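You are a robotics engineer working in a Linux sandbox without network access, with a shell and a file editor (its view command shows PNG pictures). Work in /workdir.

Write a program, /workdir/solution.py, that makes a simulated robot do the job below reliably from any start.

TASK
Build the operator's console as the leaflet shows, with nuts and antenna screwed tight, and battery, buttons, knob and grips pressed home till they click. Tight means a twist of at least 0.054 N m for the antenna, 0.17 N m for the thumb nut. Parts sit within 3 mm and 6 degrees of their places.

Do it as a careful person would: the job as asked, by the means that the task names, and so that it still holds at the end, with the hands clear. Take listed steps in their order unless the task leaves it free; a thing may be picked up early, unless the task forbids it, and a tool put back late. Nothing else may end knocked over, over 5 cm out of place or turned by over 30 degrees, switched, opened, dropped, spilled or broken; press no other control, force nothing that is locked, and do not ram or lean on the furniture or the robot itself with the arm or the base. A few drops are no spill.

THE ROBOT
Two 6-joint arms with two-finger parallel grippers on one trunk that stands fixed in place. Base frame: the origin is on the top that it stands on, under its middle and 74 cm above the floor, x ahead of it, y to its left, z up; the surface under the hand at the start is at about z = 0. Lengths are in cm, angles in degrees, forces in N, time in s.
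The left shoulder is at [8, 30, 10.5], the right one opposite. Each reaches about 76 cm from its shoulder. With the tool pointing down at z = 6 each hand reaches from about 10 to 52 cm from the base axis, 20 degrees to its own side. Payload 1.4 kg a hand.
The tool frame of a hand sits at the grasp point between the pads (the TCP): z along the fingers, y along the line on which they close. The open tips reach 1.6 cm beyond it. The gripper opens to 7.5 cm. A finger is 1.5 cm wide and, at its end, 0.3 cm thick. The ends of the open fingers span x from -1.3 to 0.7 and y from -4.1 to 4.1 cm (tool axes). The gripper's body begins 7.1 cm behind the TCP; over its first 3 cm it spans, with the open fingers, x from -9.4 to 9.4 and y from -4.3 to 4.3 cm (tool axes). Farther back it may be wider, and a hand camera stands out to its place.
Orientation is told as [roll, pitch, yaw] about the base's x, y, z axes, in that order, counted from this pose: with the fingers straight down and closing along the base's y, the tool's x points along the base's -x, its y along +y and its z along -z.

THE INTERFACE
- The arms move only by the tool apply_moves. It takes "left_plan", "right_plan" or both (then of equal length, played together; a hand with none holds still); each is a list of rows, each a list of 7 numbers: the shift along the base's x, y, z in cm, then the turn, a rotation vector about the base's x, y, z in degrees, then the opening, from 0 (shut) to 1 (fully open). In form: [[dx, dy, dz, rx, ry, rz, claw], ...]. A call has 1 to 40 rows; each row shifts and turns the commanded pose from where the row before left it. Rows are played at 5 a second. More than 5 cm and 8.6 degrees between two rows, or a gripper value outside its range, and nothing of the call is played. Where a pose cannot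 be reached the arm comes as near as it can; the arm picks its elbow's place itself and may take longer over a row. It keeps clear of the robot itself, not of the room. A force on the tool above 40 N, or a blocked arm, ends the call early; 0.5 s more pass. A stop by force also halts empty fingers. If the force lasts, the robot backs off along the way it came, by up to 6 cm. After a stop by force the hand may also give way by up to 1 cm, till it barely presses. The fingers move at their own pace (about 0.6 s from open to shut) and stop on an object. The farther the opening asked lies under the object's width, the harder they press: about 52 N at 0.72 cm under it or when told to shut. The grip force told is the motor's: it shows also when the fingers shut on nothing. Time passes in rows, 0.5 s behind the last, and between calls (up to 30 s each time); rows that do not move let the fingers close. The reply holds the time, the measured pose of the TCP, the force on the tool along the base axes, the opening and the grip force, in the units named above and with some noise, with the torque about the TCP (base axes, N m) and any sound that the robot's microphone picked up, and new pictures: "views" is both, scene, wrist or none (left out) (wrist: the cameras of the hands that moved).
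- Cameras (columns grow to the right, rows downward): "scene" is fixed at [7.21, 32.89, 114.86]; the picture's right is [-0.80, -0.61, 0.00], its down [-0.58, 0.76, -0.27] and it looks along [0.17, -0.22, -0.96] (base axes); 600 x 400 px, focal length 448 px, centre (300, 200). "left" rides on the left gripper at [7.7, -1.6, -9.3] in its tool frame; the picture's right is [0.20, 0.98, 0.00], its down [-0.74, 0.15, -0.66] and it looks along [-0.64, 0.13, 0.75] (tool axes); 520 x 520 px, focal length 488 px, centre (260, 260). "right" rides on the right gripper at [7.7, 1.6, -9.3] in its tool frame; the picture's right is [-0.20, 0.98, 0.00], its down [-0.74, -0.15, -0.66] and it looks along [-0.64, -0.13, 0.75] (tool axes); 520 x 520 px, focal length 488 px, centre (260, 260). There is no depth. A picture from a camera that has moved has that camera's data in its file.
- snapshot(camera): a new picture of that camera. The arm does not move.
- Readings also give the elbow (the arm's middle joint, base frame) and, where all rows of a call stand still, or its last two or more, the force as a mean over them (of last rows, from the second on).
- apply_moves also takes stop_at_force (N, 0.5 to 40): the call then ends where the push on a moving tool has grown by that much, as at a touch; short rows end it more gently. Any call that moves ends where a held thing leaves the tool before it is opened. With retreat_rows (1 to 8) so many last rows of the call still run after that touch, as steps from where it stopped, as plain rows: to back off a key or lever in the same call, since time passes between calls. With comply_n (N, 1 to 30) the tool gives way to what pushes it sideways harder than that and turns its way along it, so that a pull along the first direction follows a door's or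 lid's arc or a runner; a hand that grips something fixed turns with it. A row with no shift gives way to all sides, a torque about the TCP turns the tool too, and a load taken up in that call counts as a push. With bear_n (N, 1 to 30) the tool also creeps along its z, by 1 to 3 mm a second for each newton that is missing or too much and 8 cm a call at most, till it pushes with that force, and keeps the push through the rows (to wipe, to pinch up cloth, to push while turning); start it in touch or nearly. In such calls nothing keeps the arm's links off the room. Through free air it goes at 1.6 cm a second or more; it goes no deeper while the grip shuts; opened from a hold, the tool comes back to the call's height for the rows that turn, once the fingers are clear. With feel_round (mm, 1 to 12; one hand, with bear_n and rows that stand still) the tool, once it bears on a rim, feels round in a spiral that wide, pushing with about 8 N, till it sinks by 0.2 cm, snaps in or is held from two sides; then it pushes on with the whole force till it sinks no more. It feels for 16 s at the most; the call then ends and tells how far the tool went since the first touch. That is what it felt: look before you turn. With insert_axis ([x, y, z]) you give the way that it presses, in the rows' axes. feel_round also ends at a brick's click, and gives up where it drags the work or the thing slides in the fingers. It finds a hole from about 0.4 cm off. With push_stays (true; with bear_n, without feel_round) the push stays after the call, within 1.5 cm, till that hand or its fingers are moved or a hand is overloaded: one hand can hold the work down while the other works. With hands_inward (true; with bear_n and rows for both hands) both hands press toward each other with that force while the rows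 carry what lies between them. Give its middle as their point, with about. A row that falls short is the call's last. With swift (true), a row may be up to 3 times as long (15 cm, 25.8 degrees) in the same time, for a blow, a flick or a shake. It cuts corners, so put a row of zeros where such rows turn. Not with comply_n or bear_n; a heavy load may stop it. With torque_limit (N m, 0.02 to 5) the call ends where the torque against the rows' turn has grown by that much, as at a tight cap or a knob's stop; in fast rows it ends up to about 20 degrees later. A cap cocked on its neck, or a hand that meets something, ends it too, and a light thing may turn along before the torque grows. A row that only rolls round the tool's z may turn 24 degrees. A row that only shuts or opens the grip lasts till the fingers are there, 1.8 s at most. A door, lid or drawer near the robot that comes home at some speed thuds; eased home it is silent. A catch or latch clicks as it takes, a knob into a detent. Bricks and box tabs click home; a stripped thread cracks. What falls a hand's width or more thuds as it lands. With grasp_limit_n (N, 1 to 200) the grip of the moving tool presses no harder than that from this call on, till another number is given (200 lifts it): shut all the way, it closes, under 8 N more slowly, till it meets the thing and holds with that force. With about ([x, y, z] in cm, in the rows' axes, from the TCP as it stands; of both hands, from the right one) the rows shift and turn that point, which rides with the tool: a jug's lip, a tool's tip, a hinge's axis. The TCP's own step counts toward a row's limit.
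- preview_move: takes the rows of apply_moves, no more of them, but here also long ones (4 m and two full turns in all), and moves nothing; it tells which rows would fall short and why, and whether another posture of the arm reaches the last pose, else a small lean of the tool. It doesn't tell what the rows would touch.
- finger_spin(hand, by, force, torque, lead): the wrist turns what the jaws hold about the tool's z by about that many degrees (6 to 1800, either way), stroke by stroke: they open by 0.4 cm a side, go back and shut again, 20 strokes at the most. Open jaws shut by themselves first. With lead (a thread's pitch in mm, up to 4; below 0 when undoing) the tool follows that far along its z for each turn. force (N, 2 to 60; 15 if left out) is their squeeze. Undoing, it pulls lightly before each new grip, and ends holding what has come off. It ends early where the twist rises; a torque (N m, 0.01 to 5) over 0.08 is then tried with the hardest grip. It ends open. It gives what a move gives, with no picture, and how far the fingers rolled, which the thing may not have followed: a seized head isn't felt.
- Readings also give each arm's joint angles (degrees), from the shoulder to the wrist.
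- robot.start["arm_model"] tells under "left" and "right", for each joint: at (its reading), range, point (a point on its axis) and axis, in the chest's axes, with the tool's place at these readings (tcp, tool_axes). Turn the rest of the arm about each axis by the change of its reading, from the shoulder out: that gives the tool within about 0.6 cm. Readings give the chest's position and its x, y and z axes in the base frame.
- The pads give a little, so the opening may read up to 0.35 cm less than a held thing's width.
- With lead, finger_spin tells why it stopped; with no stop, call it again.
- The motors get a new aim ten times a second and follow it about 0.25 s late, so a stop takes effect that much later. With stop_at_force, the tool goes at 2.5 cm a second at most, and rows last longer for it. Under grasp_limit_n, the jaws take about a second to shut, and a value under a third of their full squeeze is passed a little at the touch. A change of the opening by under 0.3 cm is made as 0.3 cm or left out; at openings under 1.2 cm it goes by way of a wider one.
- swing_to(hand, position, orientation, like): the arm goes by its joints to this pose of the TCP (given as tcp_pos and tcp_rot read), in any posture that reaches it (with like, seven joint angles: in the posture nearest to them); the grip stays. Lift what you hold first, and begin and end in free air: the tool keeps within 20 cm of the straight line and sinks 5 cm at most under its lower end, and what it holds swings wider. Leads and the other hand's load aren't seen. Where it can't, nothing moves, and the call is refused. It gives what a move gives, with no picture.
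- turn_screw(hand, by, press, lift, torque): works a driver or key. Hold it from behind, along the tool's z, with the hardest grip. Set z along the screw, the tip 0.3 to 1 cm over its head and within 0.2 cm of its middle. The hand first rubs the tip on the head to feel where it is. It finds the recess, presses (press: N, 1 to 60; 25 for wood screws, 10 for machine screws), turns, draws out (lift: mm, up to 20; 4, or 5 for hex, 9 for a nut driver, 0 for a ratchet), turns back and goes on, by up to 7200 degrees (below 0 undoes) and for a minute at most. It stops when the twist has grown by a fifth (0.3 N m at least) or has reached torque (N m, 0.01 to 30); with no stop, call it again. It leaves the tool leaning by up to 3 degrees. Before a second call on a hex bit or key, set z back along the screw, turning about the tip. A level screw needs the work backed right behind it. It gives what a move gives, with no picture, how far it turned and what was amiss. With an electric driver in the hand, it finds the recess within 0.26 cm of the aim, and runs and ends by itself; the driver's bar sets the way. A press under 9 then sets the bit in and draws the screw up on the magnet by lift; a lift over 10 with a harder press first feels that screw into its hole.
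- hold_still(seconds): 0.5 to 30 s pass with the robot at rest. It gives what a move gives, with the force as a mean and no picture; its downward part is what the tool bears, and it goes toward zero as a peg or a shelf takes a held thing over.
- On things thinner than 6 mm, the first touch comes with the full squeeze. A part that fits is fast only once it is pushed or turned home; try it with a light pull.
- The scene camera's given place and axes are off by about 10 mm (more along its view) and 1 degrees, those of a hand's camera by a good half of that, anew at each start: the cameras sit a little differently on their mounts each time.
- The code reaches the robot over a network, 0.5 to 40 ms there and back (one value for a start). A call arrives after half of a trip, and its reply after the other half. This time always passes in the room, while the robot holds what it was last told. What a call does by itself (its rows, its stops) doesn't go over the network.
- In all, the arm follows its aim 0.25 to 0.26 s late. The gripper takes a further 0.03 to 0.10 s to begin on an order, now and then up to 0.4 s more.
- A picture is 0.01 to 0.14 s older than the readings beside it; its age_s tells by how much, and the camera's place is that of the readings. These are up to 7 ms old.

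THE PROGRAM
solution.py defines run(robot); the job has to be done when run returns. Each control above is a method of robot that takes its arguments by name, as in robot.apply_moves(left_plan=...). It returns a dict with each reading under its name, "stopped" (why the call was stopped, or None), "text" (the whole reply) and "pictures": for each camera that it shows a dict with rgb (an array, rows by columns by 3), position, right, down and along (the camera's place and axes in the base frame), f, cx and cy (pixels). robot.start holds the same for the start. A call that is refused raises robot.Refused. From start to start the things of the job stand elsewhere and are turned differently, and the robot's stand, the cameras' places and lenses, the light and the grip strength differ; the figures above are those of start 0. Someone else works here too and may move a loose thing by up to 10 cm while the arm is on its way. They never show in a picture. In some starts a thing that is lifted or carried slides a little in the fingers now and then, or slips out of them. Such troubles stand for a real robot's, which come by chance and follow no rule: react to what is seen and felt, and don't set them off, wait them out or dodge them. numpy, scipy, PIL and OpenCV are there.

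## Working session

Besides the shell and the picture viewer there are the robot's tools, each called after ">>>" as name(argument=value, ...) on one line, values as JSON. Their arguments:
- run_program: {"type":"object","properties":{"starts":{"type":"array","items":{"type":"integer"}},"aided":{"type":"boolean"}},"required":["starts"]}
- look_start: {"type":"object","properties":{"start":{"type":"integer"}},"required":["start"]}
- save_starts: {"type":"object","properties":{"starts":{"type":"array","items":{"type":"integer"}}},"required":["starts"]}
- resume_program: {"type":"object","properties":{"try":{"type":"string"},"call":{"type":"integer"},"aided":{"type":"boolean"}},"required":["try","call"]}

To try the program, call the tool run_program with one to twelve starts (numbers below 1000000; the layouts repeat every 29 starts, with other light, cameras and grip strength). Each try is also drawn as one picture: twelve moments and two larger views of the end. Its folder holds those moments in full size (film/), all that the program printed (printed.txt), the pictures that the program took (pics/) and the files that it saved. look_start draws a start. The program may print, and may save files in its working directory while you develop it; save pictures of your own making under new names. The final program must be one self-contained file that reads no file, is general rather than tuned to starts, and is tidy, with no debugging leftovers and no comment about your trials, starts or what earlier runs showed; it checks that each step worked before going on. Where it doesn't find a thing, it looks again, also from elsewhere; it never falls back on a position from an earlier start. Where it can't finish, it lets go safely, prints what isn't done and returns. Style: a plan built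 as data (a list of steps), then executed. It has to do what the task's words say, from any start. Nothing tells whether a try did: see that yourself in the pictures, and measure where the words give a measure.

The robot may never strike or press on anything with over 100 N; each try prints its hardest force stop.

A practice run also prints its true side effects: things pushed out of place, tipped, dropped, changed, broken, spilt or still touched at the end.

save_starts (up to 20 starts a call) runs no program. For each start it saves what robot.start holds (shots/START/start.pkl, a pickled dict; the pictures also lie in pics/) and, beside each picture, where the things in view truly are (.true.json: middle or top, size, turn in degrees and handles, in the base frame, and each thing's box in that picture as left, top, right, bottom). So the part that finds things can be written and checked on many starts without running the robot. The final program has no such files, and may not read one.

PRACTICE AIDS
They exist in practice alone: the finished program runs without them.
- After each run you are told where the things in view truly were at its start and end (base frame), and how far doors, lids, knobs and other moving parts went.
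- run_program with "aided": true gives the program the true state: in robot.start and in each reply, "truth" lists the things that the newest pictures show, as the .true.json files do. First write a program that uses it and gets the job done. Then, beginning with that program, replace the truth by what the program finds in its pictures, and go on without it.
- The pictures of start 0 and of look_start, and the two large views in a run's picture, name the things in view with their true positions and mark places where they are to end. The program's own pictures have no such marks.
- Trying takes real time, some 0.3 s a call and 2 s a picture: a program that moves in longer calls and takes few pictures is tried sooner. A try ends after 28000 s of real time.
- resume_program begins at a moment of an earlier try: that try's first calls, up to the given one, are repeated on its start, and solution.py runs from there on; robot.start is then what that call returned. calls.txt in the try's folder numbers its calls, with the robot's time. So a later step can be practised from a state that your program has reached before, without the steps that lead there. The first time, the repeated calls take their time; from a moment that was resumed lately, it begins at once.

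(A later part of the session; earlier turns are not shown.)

```bash
cd /workdir; cat src/f_hand.py; cat src/h_plan.py
```

```text
NOTCH = 6.0


class Trouble(Exception):
    """Something did not go as planned; the step is taken up again from what is seen."""


class Unreachable(Trouble):
    """The robot has not gone all the way, to keep clear of itself."""


class Arm:
    """One arm. Postures are angles of its links, as they would read without the play of the gears."""

    def __init__(self, robot, world, name):
        self.robot, self.world, self.name = robot, world, name
        self.side = 1 if name == "left" else -1
        self.chain = Chain(robot.start["arm_model"][name], np.array(robot.start["chest position"]))
        self.slots = np.arange(len(ARM_DOUBT)) + (name == "right") * len(ARM_DOUBT)
        self.gains, self.mounted = [(0.87, 0.94, 1.03)], False
        self.pinching = self.held = self.hold = self.felt = self.link = None
        self.lag, self.claw, self.clicked = np.zeros((2, 6)), 1.0, False
        self.read(robot.start)
        self.aim, self.sent = self.q.copy(), self.chain.place(self.q)

    def read(self, reply):
        axes = Rotation.from_euler("xyz", reply[self.name + "_tcp_rot"], degrees=True).as_matrix() @ DOWN
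        angles = np.array(reply[self.name + "_joint angles"])[JOINTS]
        self.q = self.chain.solve(pose(reply[self.name + "_tcp_pos"], axes), angles)[0]
        self.link = self.q if self.link is None else np.clip(self.link, self.q - PLAY, self.q + PLAY)
        self.opening, self.reply = reply[self.name + "_opening"], reply
        self.clicked |= any(sound in str(reply.get("heard")) for sound in ("snap", "click"))
        return reply

    def error(self, q):
        state = self.world.state[self.slots]
        return state[OFFSETS] + state[SLACK] + SAG * self.chain.weight(q)

    def true(self, q):
        return q + self.error(q)

    def stand(self):
        return nudge(self.world.state[self.slots[STAND]])

    def mount(self):
        return MOUNTS[self.name] @ nudge(self.world.state[self.slots[MOUNT]])

    def tool(self, q=None):
        return self.stand() @ self.chain.place(self.true(self.link if q is None else q))

    def camera(self):
        return self.tool() @ self.mount()

    def grip(self):
        """The pose of what the hand holds, in the tool's frame."""
        return self.mount() @ pose(self.felt) @ self.hold

    def posture(self, goal, near=None):
        """The postures that bring the tool to the goals, and how far they stay from the joints' limits."""
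        goal = inv(self.stand()) @ goal
        if near is None:
            away = goal[..., :2, 3] - self.chain.pivots[0, :2]
            near = np.tile([0.0, 15, 85, 65, 90, 0], away.shape[:-1] + (1,))
            near[..., 0] = -self.side * np.degrees(np.arctan2(away[..., 1], away[..., 0]))
            near[..., 5] = wrap(self.side * np.degrees(np.arctan2(-goal[..., 0, 1], goal[..., 1, 1])) + near[..., 0])
        q, miss = self.chain.solve(goal, near)
        q = wrap(q - self.error(q))
        return q, np.where(miss < 0.02, self.chain.margin(q), -10)

    def play(self, aims, **options):
        """Commands these joint angles, one for each row or more where they lie too far apart."""
        ends = np.array([self.aim, *aims, *[aims[-1]] * ("views" in options)])
        counts = np.ceil(1.08 * strides(self.chain.place(ends))).clip(1).astype(int)
        aims = np.vstack([ends[:1], *(np.linspace(a, b, count + 1)[1:] for a, b, count in zip(ends, ends[1:], counts))])
        for first in range(1, len(aims), 40):
            rows, sent = rows_of(self.sent, self.chain.place(aims[first:first + 40]), self.claw)
            reply = self.read(self.robot.apply_moves(**{self.name + "_plan": rows}, **options))
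            self.aim, self.sent = aims[first + len(rows) - 1], sent
            if reply["stopped"]:
                self.swing(self.q)
                raise Trouble(reply["stopped"])
            if "out of reach" in reply["text"]:
                note("STOPPED", [v for k, v in reply.items() if "out of reach" in k])  #dbg
                self.swing(aims[max(np.abs(aims - self.q).max(1).argmin() - 2, 0)])
                raise Unreachable("the arm cannot get there")
        return reply

    def lead(self, q, way):
        """How far the command has to lead a link that is to move this way."""
        return way * (self.chain.drag(q) + PLAY + np.where(way > 0, self.lag[0], self.lag[1]))

    def move(self, path, pace=0.8, free=True, **options):
        """Moves through postures at a share of full speed, easing in and out so that the soft joints do not swing."""
        path = np.array([self.link, *path])
        fine = np.vstack([path[:1], *(np.linspace(a, b, 9)[1:] for a, b in zip(path, path[1:]))])
        lengths = np.maximum(strides(self.chain.place(fine)), np.abs(np.diff(fine[:, :3], axis=0)).max(1) / 9)
        marks = np.r_[0, np.cumsum(lengths + 1e-6)]
        speeds = np.convolve(np.ones(int(np.ceil(marks[-1] / pace))), np.ones(4 if free else 2))
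        rows = np.array([np.interp(marks[-1] * speeds.cumsum() / speeds.sum(), marks, joint) for joint in fine.T]).T
        return self.follow(rows, free, **options)

    def follow(self, rows, free=True, **options):
        """Plays one posture a row. Joints that are to stay are left to their friction."""
        lifts = [self.load(row, PAD, -self.held.kind.weight if self.held else 0) for row in rows]
        aims, link, turned, offset, way = [], self.link, self.link, self.aim - self.link - lifts[0], np.zeros(6)
        for row in rows:
            moving = np.abs(row - link) > 0.06
            turned = np.where(moving & (np.sign(row - link) != way), link, turned)
            way, link = np.where(moving, np.sign(row - link), way), np.where(moving, row, link)
            aims.append(row + np.where(way == 0, 0.7 * offset, self.lead(row, way)))
        self.link = turned
        reply = self.play(np.add(aims, lifts), **options)
        if free and np.abs(link - self.link).max() > 3:
            note("DRIFT", link - self.link)  #dbg
            reply = self.swing(self.aim)
            if np.abs(link - self.link).max() > 5:
                self.swing(self.q)
                raise Unreachable("the arm does not follow")
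        late = way * (link - self.link) * (np.abs(link - turned) > 0.45)
        note("    late", late, "way", way.astype(int))  #dbg
        if free:
            self.lag = np.clip(self.lag + 0.25 * np.clip(late, -0.6, 0.6) * [way > 0, way < 0], -0.8, 0.8)
        return reply

    def height(self, point, q=None):
        return carry(self.tool(q), point)[2]

    def level(self):
        """The height of the held part's underside."""
        return self.height(self.grip()[:3, 3])

    def ascent(self, q, point):
        """The joints' turns that raise a point of the tool by a centimetre: the shoulder's alone, unless it is near."""
        motions = self.chain.motions(self.true(q), point)
        share = np.clip((0.85 + unit(motions[1, :3])[2]) / 0.15, 0, 1)
        way = -(1 - share) * np.eye(6)[1] / norm(motions[1, :3]) + share * np.linalg.solve(motions.T, np.eye(6)[2])
        return way / (way @ motions[:, 2])

    def lowered(self, q, point, height):
        """The posture in which a point of the tool has been brought to this height."""
        for _ in range(4):
            q = q + np.clip(height - self.height(point, q), -3, 3) * self.ascent(q, point)
        return q

    def miss(self, goal, point, lever):
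        """By how much, across and in yaw at the end of a lever, lowering the shoulder would miss the goal."""
        tool = self.tool(self.lowered(self.link, point, carry(goal, point)[2]))
        yaw = turn_of(goal[:3, :3] @ tool[:3, :3].T)[2]
        return np.r_[(carry(goal, point) - carry(tool, point))[:2], np.radians(yaw) * lever]

    def trim(self, goal, point, lever, tolerance):
        """Takes out a small miss with the wrist. A joint cannot creep, so for a short step it backs off first."""
        joints = [3, 4, 5] if lever else [3, 4]
        for _ in range(4):
            miss = self.miss(goal, point, lever)
            note("   trim", miss * 10)  #dbg
            if norm(miss) < tolerance:
                return
            motions = self.chain.motions(self.true(self.link), point)
            motions -= motions[:, 2:3] * (self.ascent(self.link, point) @ motions)
            effects = (motions[joints][:, [0, 1, 5]] * [1, 1, np.radians(lever)]).T
            step = np.zeros(6)
            step[joints] = np.linalg.lstsq(effects, miss, rcond=0.03)[0].clip(-3, 3)
            sizes = np.abs(step[joints]) * np.linalg.norm(effects, axis=0)
            step[joints] *= sizes >= min(0.55 * tolerance, sizes.max())
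            run = np.sign(step) * np.maximum(np.abs(step), 0.8)
            self.follow([self.link + step - share * run for share in (1, 1, 0.5, 0.15, 0)])

    def load(self, q, point, force):
        """How far the joints have to be commanded beyond a posture to bear down with a force."""
        return self.chain.torques(self.true(q), carry(self.chain.place(self.true(q)), point), -force * UP) / STIFFNESS

    def sink(self, point, height, force=0.0, **options):
        """Brings a point of the tool to a height with the shoulder alone, ready to bear on what it meets."""
        landing = self.lowered(self.link, point, height)
        landing[1] += self.load(landing, point, force)[1]
        count = int(abs(self.height(point) - self.height(point, landing)) / 0.3) + 2
        return self.follow(np.linspace(self.link, landing, count + 1)[1:], not force, **options)

    def settle(self, point, height, **options):
        """Lowers a point of the tool to a height in free air, again where the shoulder stuck or overshot."""
        aim = height
        for tries in (4, 3, 2, 1, 0):
            reply = self.sink(point, aim, **options)
            error = self.height(point) - height
            note("   settle", error)  #dbg
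            if abs(error) < (0.18 if tries else 0.4):
                return reply
            aim = np.clip(aim - 0.6 * error, height - 0.6, height + 0.6)
            if error < 0:
                self.sink(point, height + 1)
        raise Trouble("the hand does not get down")

    def push(self, depth, force, upright=False):
        """Takes the held part straight down by depth, setting it upright if asked, and bears on it ever harder."""
        part = pose(-depth * UP) @ self.tool() @ self.grip()
        q = self.posture((pose(part[:3, 3], yaw=yaw_of(part)) if upright else part) @ inv(self.grip()), self.link)[0]
        load = self.load(q, self.grip()[:3, 3], force)
        load += np.clip(q - self.link + load, -1, 1) * self.chain.drag(q)
        if depth > 0.5:
            self.follow(np.linspace(self.link, q, int(depth / 0.35) + 3)[1:], False)
        return self.play(np.linspace(self.aim, q + load, int(force / 6) + 3)[1:])

    def wiggle(self, lever):
        """Rubs the held part round in growing circles, bearing on as before; tells whether it has dropped in.

        A long part swings about its two ends in turn, which lie at the length of lever from its middle.
        """
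        centre, start, phases = self.aim, self.tool() @ self.grip(), np.linspace(0, 2 * np.pi, 15)[1:]
        turns = np.linalg.inv(self.chain.motions(centre, self.grip()[:3, 3]))
        for count in range(11):
            x, y = (0.45 + 0.08 * count) * np.array([np.sin(phases), np.cos(phases)])
            yaws = (-1) ** count * np.degrees(y / lever) if lever > 4 else 0 * y
            self.play(centre + np.c_[np.c_[x, y] @ start[:2, :2].T, np.zeros((len(y), 3)), yaws] @ turns)
            shift = (self.tool() @ self.grip() - start)[:3, 3]
            note("   wiggle", count, shift)  #dbg
            if shift[2] < -0.25 or norm(shift[:2]) > 0.5:
                break
        self.play([centre])
        return shift[2] < -0.25

    def orbit(self, tool, axis, way):
        """The postures of a tool that turns one way about an upright axis, as far as it can."""
        yaws = way * np.arange(0, 241, NOTCH)
        near = self.link + self.side * np.outer(yaws, np.eye(6)[5])
        postures, margins = self.posture(np.array([pose(axis, yaw=yaw) @ pose(-axis) @ tool for yaw in yaws]), near)
        usable = ((margins[1:] > 3) | (np.diff(margins) > 0)) & (np.abs(np.diff(postures, axis=0)).max(1) < 2 * NOTCH)
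        return postures[:1 + np.append(usable, False).argmin()]

    def relax(self, **options):
        return self.play(np.linspace(self.aim, self.q, 4)[1:], **options)

    def swing(self, q):
        """Commands a posture outright, which makes the commanded pose known again after a stop."""
        frame = self.chain.place(q)
        angles = Rotation.from_matrix(frame[:3, :3] @ DOWN).as_euler("xyz", degrees=True)
        try:
            self.read(self.robot.swing_to(hand=self.name, position=frame[:3, 3].tolist(), orientation=angles.tolist(),
                                          like=np.insert(q, 2, 0).tolist()))
        except self.robot.Refused as refusal:
            note("REFUSED", refusal)  #dbg
            q = self.q
        self.aim, self.sent = q, self.chain.place(q)
        return {**self.reply, "pictures": {}}

    def spread(self, opening):
        self.claw, self.pinching = float(np.clip(opening / WIDEST, 0, 1)), None
        return self.play([self.aim], grasp_limit_n=200)

    def pinch(self, thing):
        self.claw, self.pinching = 0.0, thing
        self.play([self.aim], grasp_limit_n=7 if thing.kind.soft else 200)
        if thing.kind.soft:
            self.play([self.aim] * 3)


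def rows_of(frame, goals, claw):
    """The rows from a pose through the goals, in hundredths as the robot takes them, and the pose that they lead to."""
    rows = []
    for goal in goals:
        row = np.r_[goal[:3, 3] - frame[:3, 3], turn_of(goal[:3, :3] @ frame[:3, :3].T)].round(2) + 0.0
        frame = pose(frame[:3, 3] + row[:3], turn(row[3:]) @ frame[:3, :3])
        rows.append([*row.tolist(), float(min(claw, 1))])
    return rows, frame


def strides(frames):
    """The steps between poses, in units of the longest row."""
    shifts = np.linalg.norm(np.diff(frames[:, :3, 3], axis=0), axis=1)
    turns = np.degrees(np.arccos(np.clip(((frames[1:, :3, :3] * frames[:-1, :3, :3]).sum((1, 2)) - 1) / 2, -1, 1)))
    return np.maximum(shifts / 5, turns / 8.6)
# ----------------------------------------------------------------------------------------------
# The plan, in the leaflet's order
# ----------------------------------------------------------------------------------------------

# A part goes onto a base at a place in the console; its underside first meets that at entry and ends at seat.
# A wide part has to pass other things closely before that, from the height gate on.
Step = namedtuple("Step", "part base place entry seat action gate", defaults=[0.0])

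PLAN = [
    *[Step("joystick module", "case", at, POCKET, FLOOR, "lay") for at in STICKS],
    Step("radio module", "case", RADIO, POCKET, FLOOR, "lay"),
    Step("battery", "case", BATTERY, POCKET, FLOOR, "press"),
    Step("circuit board", "case", (0, 0), 2.1, STANDOFF, "lay", RIM),
    Step("face panel", "case", (0, 0), STUD, RIM, "lay", STICK),
    *[Step("thumb nut", "case", at, STUD, FACE, "screw") for at in STUDS],
    Step("antenna", "radio module", RADIO, STEM, 4.5, "screw"),
    *[Step(name + " button", "circuit board", at, STEM, 4.6, "press") for name, (_, at) in KEYS.items()],
    Step("stop button", "circuit board", STOP, STEM, 4.6, "press"),
    Step("dial knob", "circuit board", DIAL, STEM, 4.5, "press"),
    *[Step("dust boot", "joystick module", at, STICK, FACE, "lay") for at in STICKS],
    *[Step("ball grip", "joystick module", at, STICK, 7.0, "press") for at in STICKS],
]


# ----------------------------------------------------------------------------------------------
# Choosing a hand and a grip, and a place to set a part down where no single grip will do
# ----------------------------------------------------------------------------------------------

LEANS = np.array([0, 8, -8, 16, -16, 25, -25, 35, -35, 45, -45])
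LEAN_COST = {"lay": 0.08, "press": 0.25, "screw": 1e3}
RELAY_COST = 9.0
GAPES, LET_GO = (1.8, 1.0), 0.8
Grip = namedtuple("Grip", "arm tool width opening")


def grips_of(kind):
    """Poses of the tool on a part, and the part's width there, as (like turns, unlike turns, leans) arrays."""
    yaws = np.arange(0, 360, 90 if kind.period else 15).reshape(-1, max(kind.period // 90, 1))
    levels = np.maximum(kind.level, 0.8 + 0.5 * np.sin(np.radians(np.abs(LEANS))))
    tools = np.array([[pose(UP * level, turn([0, 0, yaw]) @ turn([0, -lean, 0]) @ DOWN) @ pose(-PAD)
                       for lean, level in zip(LEANS, levels)] for yaw in yaws.ravel()]).reshape(*yaws.shape, -1, 4, 4)
    widths = np.array(kind.widths)[yaws // 90 % len(kind.widths)]
    return tools, np.broadcast_to(widths[..., None], tools.shape[:3])


def rate(room, tools, openings, rise, spare=0.12):
    """The costs of working at these poses of the tool, coming straight down from rise above them."""
    arm, flat = room.arm, tools.reshape(-1, 4, 4)
    openings, costs = np.broadcast_to(openings, tools.shape[:-2]).ravel(), np.full(len(flat), np.inf)
    postures, margins = arm.posture(flat)
    least = 1.5 + 12 * spare
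    usable = np.flatnonzero(margins > least)
    if len(usable):
        margins[usable] = np.minimum(margins[usable], arm.posture(pose(UP * rise) @ flat[usable], postures[usable])[1])
        usable = usable[margins[usable] > least]
    for opening in np.unique(openings[usable]):
        chosen = usable[openings[usable] == opening]
        balls = room.balls(postures[chosen], hand_cloud(opening))
        shifts = [np.pad(room.retreat(flat[chosen], height), ((0, 0), (0, 1)))[:, None] for height in (0, 1.5, 4)]
        gaps = np.min([room.gaps(balls + shift, table=False).min(1) for shift in shifts], axis=0)
        sight = np.degrees(np.arccos(-(flat[chosen] @ arm.mount())[:, 2, 2]))
        cost = 25 / margins[chosen] + 8 * (1 - gaps).clip(0) ** 2 + (sight - 45).clip(0) / 5
        costs[chosen] = np.where(np.minimum(gaps, (balls[..., 2] - balls[..., 3]).min(1)) > spare, cost, np.inf)
    return costs.reshape(tools.shape[:-2])


def free_places(room, kind, arms, near):
    """Free places on the table for a thing, those first that suit these arms."""
    frames = np.array([pose([x, y, 0], yaw=yaw) for x in range(13, 50, 2) for y in range(-48, 49, 2)
                       for yaw in range(0, kind.period or 1, 30)])
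    spots = frames[:, :2, 3]
    strain = sum(((np.linalg.norm(spots - arm.chain.pivots[0, :2], axis=1) - 33) / 6) ** 2 for arm in arms)
    strain += np.linalg.norm(spots - near, axis=1) / 20
    length, width = kind.shape.corners[:, :2, None].max(0)
    cloud = np.array([(*x, *y, 0.3) for x in between(-length, length, 2) for y in between(-width, width, 2)])
    chosen = []
    for frame in frames[strain.argsort()]:
        if all(norm(frame[:2, 3] - other[:2, 3]) > 3.5 or abs(yaw_of(inv(frame) @ other)) > 20 for other in chosen):
            gap = room.gaps(np.c_[carry(frame, cloud), np.zeros(len(cloud))], table=False).min()
            if gap > (1.6 if kind.shape.size > 10 else 2.2):
                chosen.append(frame)
                yield frame


class Planner:
    """The cheapest way for a loose thing to a seat: its cost, the grip and, if it needs one, a relay on the table."""

    def __init__(self, rooms, thing, seat, step, gape):
        self.rooms, self.thing, self.gape, self.asked, kind = rooms, thing, gape, set(), thing.kind
        self.tools, self.widths = grips_of(kind)
        self.frame = rooms[0].arm.world.frame(thing)
        rise = max(step.entry + 1, step.gate) - step.seat
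        self.drops = np.array([rate(room, seat @ self.tools, self.widths + LET_GO, rise) for room in rooms]).min(1)
        self.drops = self.drops * (2 if kind.tight else 1) + LEAN_COST[step.action] * np.abs(LEANS)
        self.picks = self.takes(self.tools)
        self.cost, self.grip = self.pair(self.picks, self.drops, self.tools, True)
        self.relay = None
        if self.cost > self.drops.min() + RELAY_COST + 3:
            self.seek_relay(*self.awkward_picks())

    def on_table(self, frame, tools):
        return np.array([rate(room, frame @ tools, self.widths + self.gape, 1.5) for room in self.rooms])

    def takes(self, tools):
        """The costs of taking the thing where it is; grips like those that have failed cost more."""
        costs = self.on_table(self.frame, tools)
        for side, axes in self.thing.failures:
            costs[side] += 5 * (((self.frame @ tools)[..., :3, :3] * axes).sum((-1, -2)) > 2.85)
        return costs

    def awkward_picks(self):
        """Where the hand has no room to take a thing squarely, it tilts across its jaws."""
        anywhere = np.zeros(self.drops.shape)
        choices = [(self.pair(self.picks, anywhere, self.tools, True)[0], self.picks, self.tools)]
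        for tilt in (9, -9, 16, -16) if choices[0][0] > 7 else ():
            tools = pose(UP * 0.025 * abs(tilt)) @ self.tools @ pose(PAD, turn([tilt, 0, 0])) @ pose(-PAD)
            picks = self.takes(tools) + 3 + 0.25 * abs(tilt)
            choices.append((self.pair(picks, anywhere, tools, True)[0], picks, tools))
        return min(choices, key=lambda choice: choice[0])[1:]

    def pair(self, picks, drops, tools, ask=False):
        """The best grip for both ends of a carry. The robot may be asked whether its body leaves room for it."""
        while True:
            totals = picks + drops[:, None] + 0.03 * np.abs(LEANS)
            best = np.unravel_index(totals.argmin(), totals.shape)
            room, tool, width = self.rooms[best[0]], tools[best[1:]], self.widths[best[1:]]
            if not ask or np.isinf(totals[best]) or (room, tool.tobytes()) in self.asked:
                return totals[best], Grip(room.arm, tool, width, width + self.gape)
            self.asked.add((room, tool.tobytes()))
            picks[best] += room.risk(self.frame @ tool, width + self.gape)

    def seek_relay(self, picks, tools):
        least = picks.min() + self.drops.min() + RELAY_COST
        arms = [self.rooms[costs.reshape(2, -1).min(1).argmin()].arm for costs in (picks, self.drops)]
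        places = free_places(self.rooms[0], self.thing.kind, arms, self.frame[:2, 3])
        for count, frame in zip(range(60 if np.isfinite(least) else 0), places):
            there = self.on_table(frame, self.tools)
            first, grip = self.pair(picks, there.min(1), tools, True)
            cost = first + self.pair(there, self.drops, self.tools)[0] + RELAY_COST - 4
            if cost < self.cost:
                self.cost, self.grip, self.relay = cost, grip, frame
            if self.cost < least + 0.3 * count:
                return
```

```bash
cd /workdir; cat src/b_parts.py; cat src/c_vision.py
```

```text
# ----------------------------------------------------------------------------------------------
# The things on the table. The console's axes: x to the operator's right, y to the back, z up
# ----------------------------------------------------------------------------------------------

TABLE, SHADE, HOLE = (85, 112, 132), (44, 58, 70), (12, 12, 12)
BLACK, RUBBER, WHITE, PAPER = (29, 31, 32), (58, 63, 64), (150, 154, 152), (160, 163, 160)
GREY, LIP, BEIGE, STEEL, TIN = (102, 104, 102), (126, 128, 127), (133, 133, 122), (100, 118, 130), (118, 117, 110)
GREEN, YELLOW, BLUE, RED, ORANGE = (26, 82, 44), (152, 122, 20), (27, 62, 122), (128, 32, 29), (140, 65, 23)
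BRASS, KNURL, RESIN, SCREEN, LIME = (114, 86, 19), (76, 76, 42), (17, 46, 26), (79, 93, 77), (115, 142, 12)

FLOOR, STANDOFF, POCKET, RIM, FACE, STEM, STUD, STICK = 0.7, 1.2, 1.5, 4.0, 4.4, 5.3, 5.4, 7.9
STICKS = [(-8.0, -4.0), (8.0, -4.0)]
STUDS = [(-10.8, 0.6), (10.8, 0.6)]
PINS = [(4.2, 1.8), (-4.2, -1.5)]
KEYS = {"green": (GREEN, (-4.05, -4.3)), "yellow": (YELLOW, (-1.35, -4.3)),
        "blue": (BLUE, (1.35, -4.3)), "white": (WHITE, (4.05, -4.3))}
BATTERY, RADIO, DIAL, STOP = (-8.0, 4.2), (7.8, 4.4), (-2.8, 4.5), (2.6, 4.4)
PAINT = 0.004


def ring(colour, outer, inner, middle, z, at):
    return [rod(colour, outer, z, z + PAINT, at), rod(middle, inner, z, z + 2 * PAINT, at)]


def peg(colour, radius, z0, z1, at=(0, 0)):
    return lathe(colour, (radius, z0), (radius, z1 - 0.19), (radius - 0.09, z1), at=at)


def pocket(length, width, at):
    solids = []
    for side in range(4):
        span, breadth = (width, length) if side % 2 else (length, width)
        foot, top = (oblong(0.167, breadth + 0.11) + [span / 2 + gap, 0] for gap in (0.175, 0.27))
        wall = [stack(GREY, [foot, top], [FLOOR, POCKET]), stack(LIP, [top, top], [POCKET, POCKET + PAINT])]
        solids += moved(wall, pose([*at, 0], yaw=90 * side))
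    return solids


def case_solids():
    outer, inner = oblong(25, 15, 0.8), oblong(24.2, 14.2)
    corners = (outer[2::6] + outer[3::6]) / 2
    solids = [block(GREY, 24.2, 14.2, 0, FLOOR)]
    for side in range(4):
        after = (side + 1) % 4
        wall = [corners[side], *np.roll(outer, -6 * side, 0)[3:9], corners[after], inner[after], inner[side]]
        solids.append(stack(BEIGE, [wall, wall], [0, RIM]))
    for at in STICKS:
        solids += pocket(3.4, 3.4, at)
    solids += pocket(3.6, 2.8, RADIO) + pocket(4.4, 2.8, BATTERY)
    solids.append(block(RED, 0.87, 2.55, FLOOR, FLOOR + 0.04, (-9.59, 4.2)))
    solids += [rod(LIP, 0.38, FLOOR, STANDOFF, (x, y)) for x in (-4.2, 4.2) for y in (-5.4, 5.4)]
    solids += [rod(LIP, 0.47, FLOOR, STANDOFF, at) for at in PINS]
    for at in STUDS:
        solids += [rod(GREY, 0.63, FLOOR, RIM, at), rod(WHITE, 0.29, RIM, STUD, at)]
    return solids + moved([block(ORANGE, 20, 1.36, 0, PAINT, (0, 2.11))], pose([0, -7.5, 0], turn([90, 0, 0])))


def board_solids():
    solids = [block(RESIN, 10.4, 12.2, 0, 0.2), block(BLACK, 2.2, 1.95, 0.2, 1.4)]
    solids += [block(WHITE, 0.23, 2.0, 0.2, 2.0, (0.44 * fin - 1.1, 0)) for fin in range(6)]
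    for at in PINS:
        solids += ring(BRASS, 0.54, 0.34, SHADE, 0.2, at)
    for at in [at for _, at in KEYS.values()] + [DIAL, STOP]:
        size = 1.97 if at == STOP else 1.36
        solids += [block(BLACK, size, size, 0.2, 2.16, at), peg(STEEL if at == DIAL else WHITE, 0.3, 2.16, 4.1, at)]
    return solids


def panel_solids():
    solids = [block(BLACK, 25, 15, 0, 0.4, corner=0.8), block(BLACK, 5.55, 2.38, 0.4, 1.81),
              block(SCREEN, 4.83, 1.67, 1.81, 1.81 + PAINT), rod(SHADE, 0.62, 0.4, 0.4 + PAINT, RADIO)]
    for colour, at in KEYS.values():
        solids += ring(colour, 1.228, 0.955, BLACK, 0.4, at)
    solids += ring(WHITE, 1.56, 1.38, BLACK, 0.4, DIAL) + ring(YELLOW, 2.236, 0.836, BLACK, 0.4, STOP)
    solids += [rod(SHADE, 1.03, 0.4, 0.4 + PAINT, at) for at in STICKS]
    return solids + [rod(HOLE, 0.335, 0.4, 0.4 + PAINT, at) for at in STUDS]


def leaflet_solids():
    sheet = [block(PAPER, 42, 29.7, -0.3, 0, (0, 14.85)), block(BLACK, 11.2, 7.9, 0, PAINT, (12, 5.1))]
    return moved(sheet, pose([0, 0, 0.5], turn([58, 0, 0])))


class Kind:
    """A sort of thing: its looks, the turn after which it looks the same, and how it is gripped.

    level is the height at which the pads take it; widths are its sizes there along its y and x.
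    A thing that is only in the way has a vague shape and a bulk for the hand to keep clear of.
    A soft thing gives in the grip and is held gently.
    tight is the twist (N m) to which a thing has to be screwed; weight (N) is told where it matters to the arm.
    """

    def __init__(self, name, solids, period=0, level=None, widths=(), count=1, bulk=None, soft=False, tight=0.0,
                 weight=0.0):
        self.name, self.shape, self.period, self.count = name, Shape(solids), period, count
        self.level, self.widths, self.soft, self.tight, self.weight = level, widths, soft, tight, weight
        self.lever = min(self.shape.size / 2.7, 11) if period else 0.0
        self.vague = bulk is not None
        self.bulk = bulk or [solid for solid in solids if np.ptp(solid[0].reshape(-1, 3), axis=0).min() > 0.1]
        self.palette = np.unique(self.shape.colours, axis=0)

    def pinched(self, opening):
        """Its shape between the fingers."""
        share = np.clip((opening + 0.1) / self.widths[0], 0.5, 1)
        return Shape(moved(self.shape.solids, np.diag([1, share, 1, 1]))) if self.soft else self.shape


KINDS = {kind.name: kind for kind in [
    Kind("case", case_solids(), 360),
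    Kind("leaflet", leaflet_solids(), 360,
         bulk=[block(PAPER, 43, 18 - y, 0, 3 + 1.75 * y, (0, 8.7 + y / 2)) for y in np.arange(0, 15, 1.5)]),
    Kind("ball in its dish", [lathe(LIME, *dome(3.3, 4.0, 3.3, -48))],
         bulk=[rod(BLACK, 7.4, 0, 2.7), rod(LIME, 3.7, 0, 7.7)]),
    Kind("face panel", panel_solids(), 360, 1.15, (2.38, 5.55), weight=2.4),
    Kind("circuit board", board_solids(), 360, 1.25, (2.0, 2.43), weight=0.6),
    Kind("joystick module", [block(BLACK, 3.4, 3.4, 0, 2.3), lathe(WHITE, (1.22, 2.3), (1.08, 2.85)),
                             peg(STEEL, 0.3, 2.85, 7.2)], 90, 1.85, (3.4, 3.4), count=2),
    Kind("radio module", [block(RESIN, 3.6, 2.8, 0, 0.42), block(STEEL, 3.59, 2.79, 0.42, 2.15),
                          block(TIN, 3.59, 2.79, 2.15, 2.15 + PAINT), rod(BRASS, 0.405, 2.15, 4.0),
                          peg(BRASS, 0.32, 4.0, 4.6)], 180, 1.8, (2.8, 3.6)),
    Kind("battery", [block(BLUE, 4.4, 2.8, 0, 2.35), block(RED, 1.04, 2.8, 2.35, 2.35 + PAINT, (-1.68, 0))]
         + [block(WHITE, *bar, 2.35, 2.35 + 2 * PAINT, (-1.7, 0)) for bar in ((0.75, 0.26), (0.26, 0.75))],
         360, 1.85, (2.8, 4.4)),
    Kind("antenna", [rod(KNURL, 0.7, 0, 1.79), lathe(BLACK, (0.58, 1.79), (0.485, 5.9), (0.29, 6.2))],
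         level=1.2, widths=(1.4,), tight=0.054),
    Kind("dust boot", [rod((44, 48, 51), 1.7, 0, 0.79), rod((55, 59, 62), 1.255, 0.79, 1.31),
                       rod((70, 74, 76), 0.8, 1.31, 1.83), rod(HOLE, 0.33, 1.83, 1.83 + PAINT)],
         level=0.8, widths=(3.4,), count=2, soft=True),
    Kind("stop button", [rod((60, 14, 14), 0.9, 0, 1.02),
                         lathe(RED, (1.59, 1.02), (1.59, 1.86), (1.27, 2.16), (0.87, 2.42), (0.4, 2.58))],
         level=1.3, widths=(3.2,)),
    Kind("ball grip", [lathe(ORANGE, (0.82, 0), *dome(1.34, 1.38, 1.36, -32))], level=1.4, widths=(2.7,), count=2),
    Kind("dial knob", [lathe(STEEL, (1.1, 0), (0.995, 1.8)), rod(TIN, 0.987, 1.8, 1.8 + PAINT)],
         level=1.1, widths=(2.2,)),
    Kind("thumb nut", [rod(KNURL, 0.62, 0, 0.4), rod(KNURL, 1.08, 0.4, 1.5), *ring(BRASS, 1.08, 0.313, HOLE, 1.5, (0, 0))],
         level=1.05, widths=(2.2,), count=2, tight=0.17),
    *[Kind(name + " button", [lathe(colour, (0.9, 0), (0.84, 1.39))], level=1.0, widths=(1.8,))
      for name, (colour, _) in KEYS.items()]]}

# One finger in the tool's frame, ring by ring from the tip, when the gripper is shut.
FINGER = np.array([[[0.63, 0.0, 1.6], [-0.41, 0.0, 1.55], [-0.16, 0.15, 1.55], [0.695, 0.27, 1.61]],
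                   [[0.724, 0.0, 0.1], [-1.59, 0.0, 0.26], [-1.34, 0.15, 0.26], [0.7, 0.75, -1.08]],
                   [[0.647, 0.126, -2.0], [-2.61, 0.07, -0.85], [-2.36, 0.22, -0.85], [0.728, 1.1, -2.0]],
                   [[0.847, 0.385, -5.9], [-5.13, 0.24, -3.64], [-4.88, 0.39, -3.64], [0.69, 2.42, -5.09]],
                   [[0.7, 0.6, -7.5], [-9.4, 0.4, -5.0], [-9.2, 1.0, -5.0], [0.18, 2.44, -7.5]]])
PAD = np.array([0.0, 0.0, 1.0])
WIDEST = 7.5


def fingers(opening):
    return Shape([(((FINGER + [0, opening / 2, 0]) * [1, side, 1])[first:first + 2], BLACK)
                  for side in (1, -1) for first in range(4)])
# ----------------------------------------------------------------------------------------------
# Vision: the edges that a shape should show are matched to those of a picture
# ----------------------------------------------------------------------------------------------

def hue(colours):
    """Two measures of tint and one of brightness."""
    colours = np.asarray(colours, np.float32)
    logs = np.log(colours + 0.3 * colours.mean(-1, keepdims=True) + 6)
    return np.stack([logs[..., 0] - logs[..., 1], logs[..., 2] - logs[..., 1], logs.mean(-1)], -1)


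def likeness(seen, expected):
    seen, expected = hue(seen), hue(expected)
    tint = 0.085 + 0.24 * np.linalg.norm(expected[..., :2], axis=-1)
    gaps = seen - expected
    return np.exp(-0.5 * ((gaps[..., :2] ** 2).sum(-1) / tint ** 2 + (gaps[..., 2] / 0.6) ** 2))


def balance(pixels, gains):
    """The gain that gives the table, the bluest large area, its own colour; gains keeps those of earlier pictures."""
    red, blue, light = (hue(pixels * np.median(gains, axis=0)) - hue(TABLE)).T
    table = (np.abs(blue - red - 0.08) < 0.2) & (np.abs(blue + red) < 0.16) & (light > -0.7)
    if table.mean() > 0.06:
        table &= blue - red > np.quantile((blue - red)[table], 0.8) - 0.1
        gains.append(TABLE / np.median(pixels[table], axis=0))
    return np.float32(gains[-1])


class Picture:
    """A hand camera's picture, balanced on the table's colour. The rows that show the gripper's body are cut off."""

    def __init__(self, data, gains):
        self.smooth = cv2.GaussianBlur(np.asarray(data["rgb"], np.float32)[:-44], (0, 0), 0.7)
        self.smooth *= balance(self.smooth[::4, ::4].reshape(-1, 3), gains)
        self.focal = float(data["f"])
        self.centre = np.array([data["cx"], data["cy"]], float) - 0.5
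        self.size = np.array(self.smooth.shape[1::-1])
        self.up = -UP
        self.hand = []

    def project(self, points):
        return self.centre + self.focal * points[..., :2] / np.maximum(points[..., 2:], 0.5)

    def rays(self, pixels):
        pixels = np.asarray(pixels, float)
        return np.concatenate([(pixels - self.centre) / self.focal, np.ones(pixels.shape[:-1] + (1,))], -1)

    def inside(self, pixels, border=4):
        return ((pixels > border) & (pixels < self.size - 1 - border)).all(-1)

    def sample(self, pixels):
        grid = np.ascontiguousarray(pixels, np.float32)
        return cv2.remap(self.smooth, grid, None, cv2.INTER_LINEAR, borderMode=cv2.BORDER_REPLICATE)

    @cached_property
    def bare(self):
        """Where the picture shows the table, lit or in shadow."""
        tints = hue(cv2.GaussianBlur(self.smooth, (0, 0), 1.2)) - hue(TABLE)
        return (np.linalg.norm(tints[..., :2], axis=-1) < 0.095) & (np.abs(tints[..., 2] + 0.2) < 0.8)

    @cached_property
    def slopes(self):
        half = cv2.pyrDown(self.smooth)
        both = np.dstack([cv2.Sobel(half, cv2.CV_32F, *order, scale=1 / 8) for order in ((1, 0), (0, 1))])
        return np.pad(both / (np.linalg.norm(both, axis=2, keepdims=True) + 4), ((64, 64), (64, 64), (0, 0)))

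    def frames(self, shape, frame):
        """The corners of the box in which a shape appears, or None where it is out of view."""
        points = carry(frame, shape.corners)
        flat = self.project(points[points[:, 2] > 2])
        if len(flat) and (flat.max(0) > 0).all() and (flat.min(0) < self.size).all():
            return flat.min(0), flat.max(0)
        return None

    def cover(self, bodies):
        mask = np.zeros(self.size[::-1], np.uint8)
        for shape, frame in bodies:
            for rings, _ in shape.solids:
                flat = np.clip(self.project(carry(frame, rings.reshape(-1, 3))), -5000, 5000)
                cv2.fillConvexPoly(mask, cv2.convexHull(flat.round().astype(np.int32)), 1)
        return mask

    def cast(self, bodies, pixels):
        """Depth, colour, shading and body number of what (shape, pose) pairs would show at the pixels."""
        depth, owner = np.full(len(pixels), np.inf), np.full(len(pixels), -1)
        colour, shade = np.tile(np.array(TABLE, float), (len(pixels), 1)), np.full((len(pixels), 1), 0.8)
        rays = self.rays(pixels)
        for number, (shape, frame) in enumerate(bodies):
            flat = self.project(carry(frame, shape.corners))
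            starts = [span[0] for span in shape.spans]
            low, high = np.minimum.reduceat(flat, starts), np.maximum.reduceat(flat, starts)
            near = ((pixels[:, 0] >= low[:, :1]) & (pixels[:, 0] <= high[:, :1])
                    & (pixels[:, 1] >= low[:, 1:]) & (pixels[:, 1] <= high[:, 1:]))
            normals = shape.normals @ frame[:3, :3].T
            offsets = shape.offsets + normals @ frame[:3, 3]
            light = 0.72 + 0.28 * normals @ self.up
            for solid in np.flatnonzero(near.any(1)):
                _, first, last = shape.spans[solid]
                chosen = np.flatnonzero(near[solid])
                slope = rays[chosen] @ normals[first:last].T
                reach = offsets[first:last] / np.where(slope == 0, 1e-12, slope)
                entries = np.where(slope < 0, reach, 0.0)
                face, entry = entries.argmax(1), entries.max(1)
                hit = (entry < np.where(slope >= 0, reach, np.inf).min(1)) & (entry < depth[chosen]) & (entry > 0)
                chosen = chosen[hit]
                depth[chosen], owner[chosen] = entry[hit], number
                colour[chosen], shade[chosen, 0] = shape.colours[solid], light[first + face[hit]]
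        return depth, colour, shade, owner


class Edges:
    """Points on the visible edges of a shape, each with the change of colour to expect across it."""

    def __init__(self, picture, shape, frame, others=(), most=700):
        facing = shape.normals @ inv(frame)[:3, 3] > shape.offsets
        one, two = facing[shape.edges[:, 2]], facing[shape.edges[:, 3]]
        ends = shape.edges[(one ^ two) | (shape.sharp & one), :2]
        corners = carry(frame, shape.corners)
        ends = ends[(corners[ends, 2] > 2).all(1)]
        flat = picture.project(corners)
        along = flat[ends[:, 1]] - flat[ends[:, 0]]
        lengths = np.linalg.norm(along, axis=1)
        total = np.r_[0, np.cumsum(lengths)]
        marks = np.arange(1.0, total[-1], np.clip(total[-1] / (3 * most), 2.0, 8.0))
        which = np.searchsorted(total, marks) - 1
        share = ((marks - total[which]) / lengths[which])[:, None]
        ends, across = ends[which], unit(along[which]) @ [[0, 1], [-1, 0]]
        points = corners[ends[:, 0]] * (1 - share) + corners[ends[:, 1]] * share
        pixels = picture.project(points)
        keep = np.flatnonzero(picture.inside(pixels))
        probes = pixels[keep] + across[keep] * np.array([0, 0.8, -0.8])[:, None, None]
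        depth, colour, shade, _ = picture.cast([(shape, frame), *others, *picture.hand], probes.reshape(-1, 2))
        depth, (_, one, two) = depth.reshape(3, -1), (colour * shade).reshape(3, -1, 3)
        sides = np.array([one - two, 0.6 * one - two, one - 0.6 * two, 0.33 * one - two, one - 0.33 * two]).transpose(1, 0, 2)
        strength = np.linalg.norm(one - two, axis=1)
        painted = np.linalg.norm(np.subtract(*colour.reshape(3, -1, 3)[1:]), axis=1) > 0
        sides[~painted] = sides[~painted, :1]
        good = np.flatnonzero((depth[0] > points[keep, 2] - 0.08) & (strength > 14)
                              & (depth[1:].min(0) > points[keep, 2] - 0.6))
        good = good[::len(good) // most + 1]
        keep = keep[good]
        self.picture, self.ends, self.share, self.across = picture, ends[keep], share[keep], across[keep]
        self.local, self.pixels = carry(inv(frame), points[keep]), pixels[keep]
        self.contrasts, self.strength, self.trust = unit(sides[good]), strength[good], 0.3 + 0.7 * painted[good]

    def __len__(self):
        return len(self.pixels)

    def scan(self, reach):
        """Finds the picture's edges of the expected colour change within reach pixels of each point."""
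        steps = np.arange(-reach - 1.5, reach + 1.6, 0.5)
        line = self.pixels[:, None] + steps[:, None] * self.across[:, None]
        side = (self.across @ [[0, 1], [-1, 0]])[:, None]
        profile = (self.picture.sample(line + side) + self.picture.sample(line - side)) / 2
        slope = profile[:, 2:] - profile[:, :-2]
        response = (slope @ self.contrasts.swapaxes(1, 2) * [1, 0.8, 0.8, 0.7, 0.7]).max(-1).clip(0)
        response = response ** 3 / ((slope ** 2).sum(-1) + 1e-6)
        left, middle, right = response[:, :-2], response[:, 1:-1], response[:, 2:]
        peak = (middle > left) & (middle >= right) & (middle > 1.5)
        self.offsets = steps[2:-2] + np.where(peak, (left - right) / (4 * (left + right - 2 * middle) - 1e-9), 0)
        self.merit = peak * middle ** 2 / (middle ** 2 + (2.5 + 0.04 * self.strength[:, None]) ** 2)

    def shift(self, frame):
        """How far each point lies across its edge at this pose, and how that changes with a small step."""
        points = carry(frame, self.local)
        moved_by = ((self.picture.project(points) - self.pixels) * self.across).sum(1)
        pull = np.c_[self.across, -(self.across * points[:, :2]).sum(1) / points[:, 2]]
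        pull = (pull * self.picture.focal / points[:, 2:]) @ frame[:3, :3]
        return moved_by, np.c_[pull, np.radians(np.cross(self.local, pull))]

    def match(self, moved_by, spread):
        """The likeliest distance from each point to its edge, and the weight that it deserves."""
        gaps = self.offsets - moved_by[:, None]
        odds = self.merit * np.exp(-0.5 * np.minimum((gaps / spread) ** 2, 60))
        total = odds.sum(1)
        return (odds * gaps).sum(1) / (total + 1e-9), total / (total + 0.3)


class Sight:
    """How much of a shape should be in view, and whether its colours or those of the table are there."""

    def __init__(self, picture, shape, frame, others=()):
        self.share = self.area = self.likeness = self.bare = self.alone = 0.0
        box = picture.frames(shape, frame)
        if box is None:
            return
        low, high = np.maximum(box[0] - 5, -300), np.minimum(box[1] + 5, picture.size + 300)
        grid = low + (high - low) * (np.indices((26, 26)).reshape(2, -1).T + 0.5) / 26
        depth, colour, shade, owner = picture.cast([(shape, frame)], grid)
        free = picture.inside(grid, 1) & (picture.cast([*others, *picture.hand], grid)[0] >= depth)
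        shown, beside = free & (owner == 0), free & (owner < 0)
        if shown.any():
            bare = picture.bare[tuple(np.clip(grid, 0, picture.size - 1).astype(int).T[::-1])]
            self.share, self.area = shown.sum() / (owner == 0).sum(), shown.mean() * np.prod(high - low)
            self.likeness = float(likeness(picture.sample(grid[None, shown])[0], (colour * shade)[shown]).mean())
            self.bare, self.alone = bare[shown].mean(), bare[beside].sum() / max(beside.sum(), 1)


def fit(picture, shape, guess, doubt, others=(), start=None, reach=8):
    """Refines a pose in the camera's frame; doubt is the covariance of the guess, in the shape's axes.

    Returns the pose, the share of the expected edges that were found, and the information gained.
    """
    frame, prior = guess if start is None else start, np.linalg.inv(doubt)
    score, gained = 0.0, np.zeros((6, 6))
    for spreads in (np.geomspace(reach / 1.8, 1.2, 10), [1.3, 1.0, 0.8, 0.8, 0.7, 0.7]):
        edges = Edges(picture, shape, frame, others)
        if len(edges) < 12:
            return frame, 0.0, np.zeros((6, 6))
        edges.scan(np.ceil(2 * spreads[0]))
        for spread in spreads:
            moved_by, slopes = edges.shift(frame)
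            gaps, weights = edges.match(moved_by, spread)
            weighted = slopes.T * weights * edges.trust / (spread ** 2 * (1.5 + len(edges) / 100))
            gained = weighted @ slopes
            step = np.linalg.solve(gained + prior, weighted @ gaps - prior @ step_of(inv(guess) @ frame))
            frame = frame @ nudge(step)
        found = weights * np.exp(-0.5 * (gaps / 0.9) ** 2)
        score = 1.35 * np.average(found, weights=np.minimum(edges.strength, 80) * edges.trust)
    return frame, score, gained


def slide(picture, shape, frame, reach, deep=0.0, others=()):
    """Shifts a pose by up to reach pixels across the line of sight and deep cm along it, to where it matches best."""
    edges = Edges(picture, shape, frame, others, most=160)
    if len(edges) < 12:
        return frame, 0.0
    span, middle = int(min(reach / 2 + 1, 63)), carry(frame, edges.local.mean(0))
    wanted = (edges.across[:, :, None] * edges.contrasts[:, :1]).reshape(-1, 6)
    wanted = (wanted * np.sqrt(edges.trust[:, None])).astype(np.float32)
    count = int(deep / norm(middle) * norm(edges.pixels.std(0)) / 3 + 0.5)
    results = []
    for depth in np.arange(-count, count + 1) * deep / (count + 0.5):
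        trial = pose(unit(middle) * depth) @ frame
        pixels = np.clip(picture.project(carry(trial, edges.local)), 0, picture.size - 1)
        votes = np.zeros((2 * span + 1, 2 * span + 1), np.float32)
        for (column, row), change in zip(np.round(pixels / 2).astype(int) + 64, wanted):
            window = picture.slopes[row - span:row + span + 1, column - span:column + span + 1]
            votes += np.maximum(window @ change, 0) ** 2
        row, column = np.unravel_index(votes.argmax(), votes.shape)
        target = picture.rays(picture.project(middle) + 2.0 * np.array([column - span, row - span]))
        swing = np.degrees(np.cross(unit(middle), unit(target)))
        results.append((pose(axes=turn(swing)) @ trial, votes.max() / (edges.trust.sum() + 10)))
    return max(results, key=lambda result: result[1])
```

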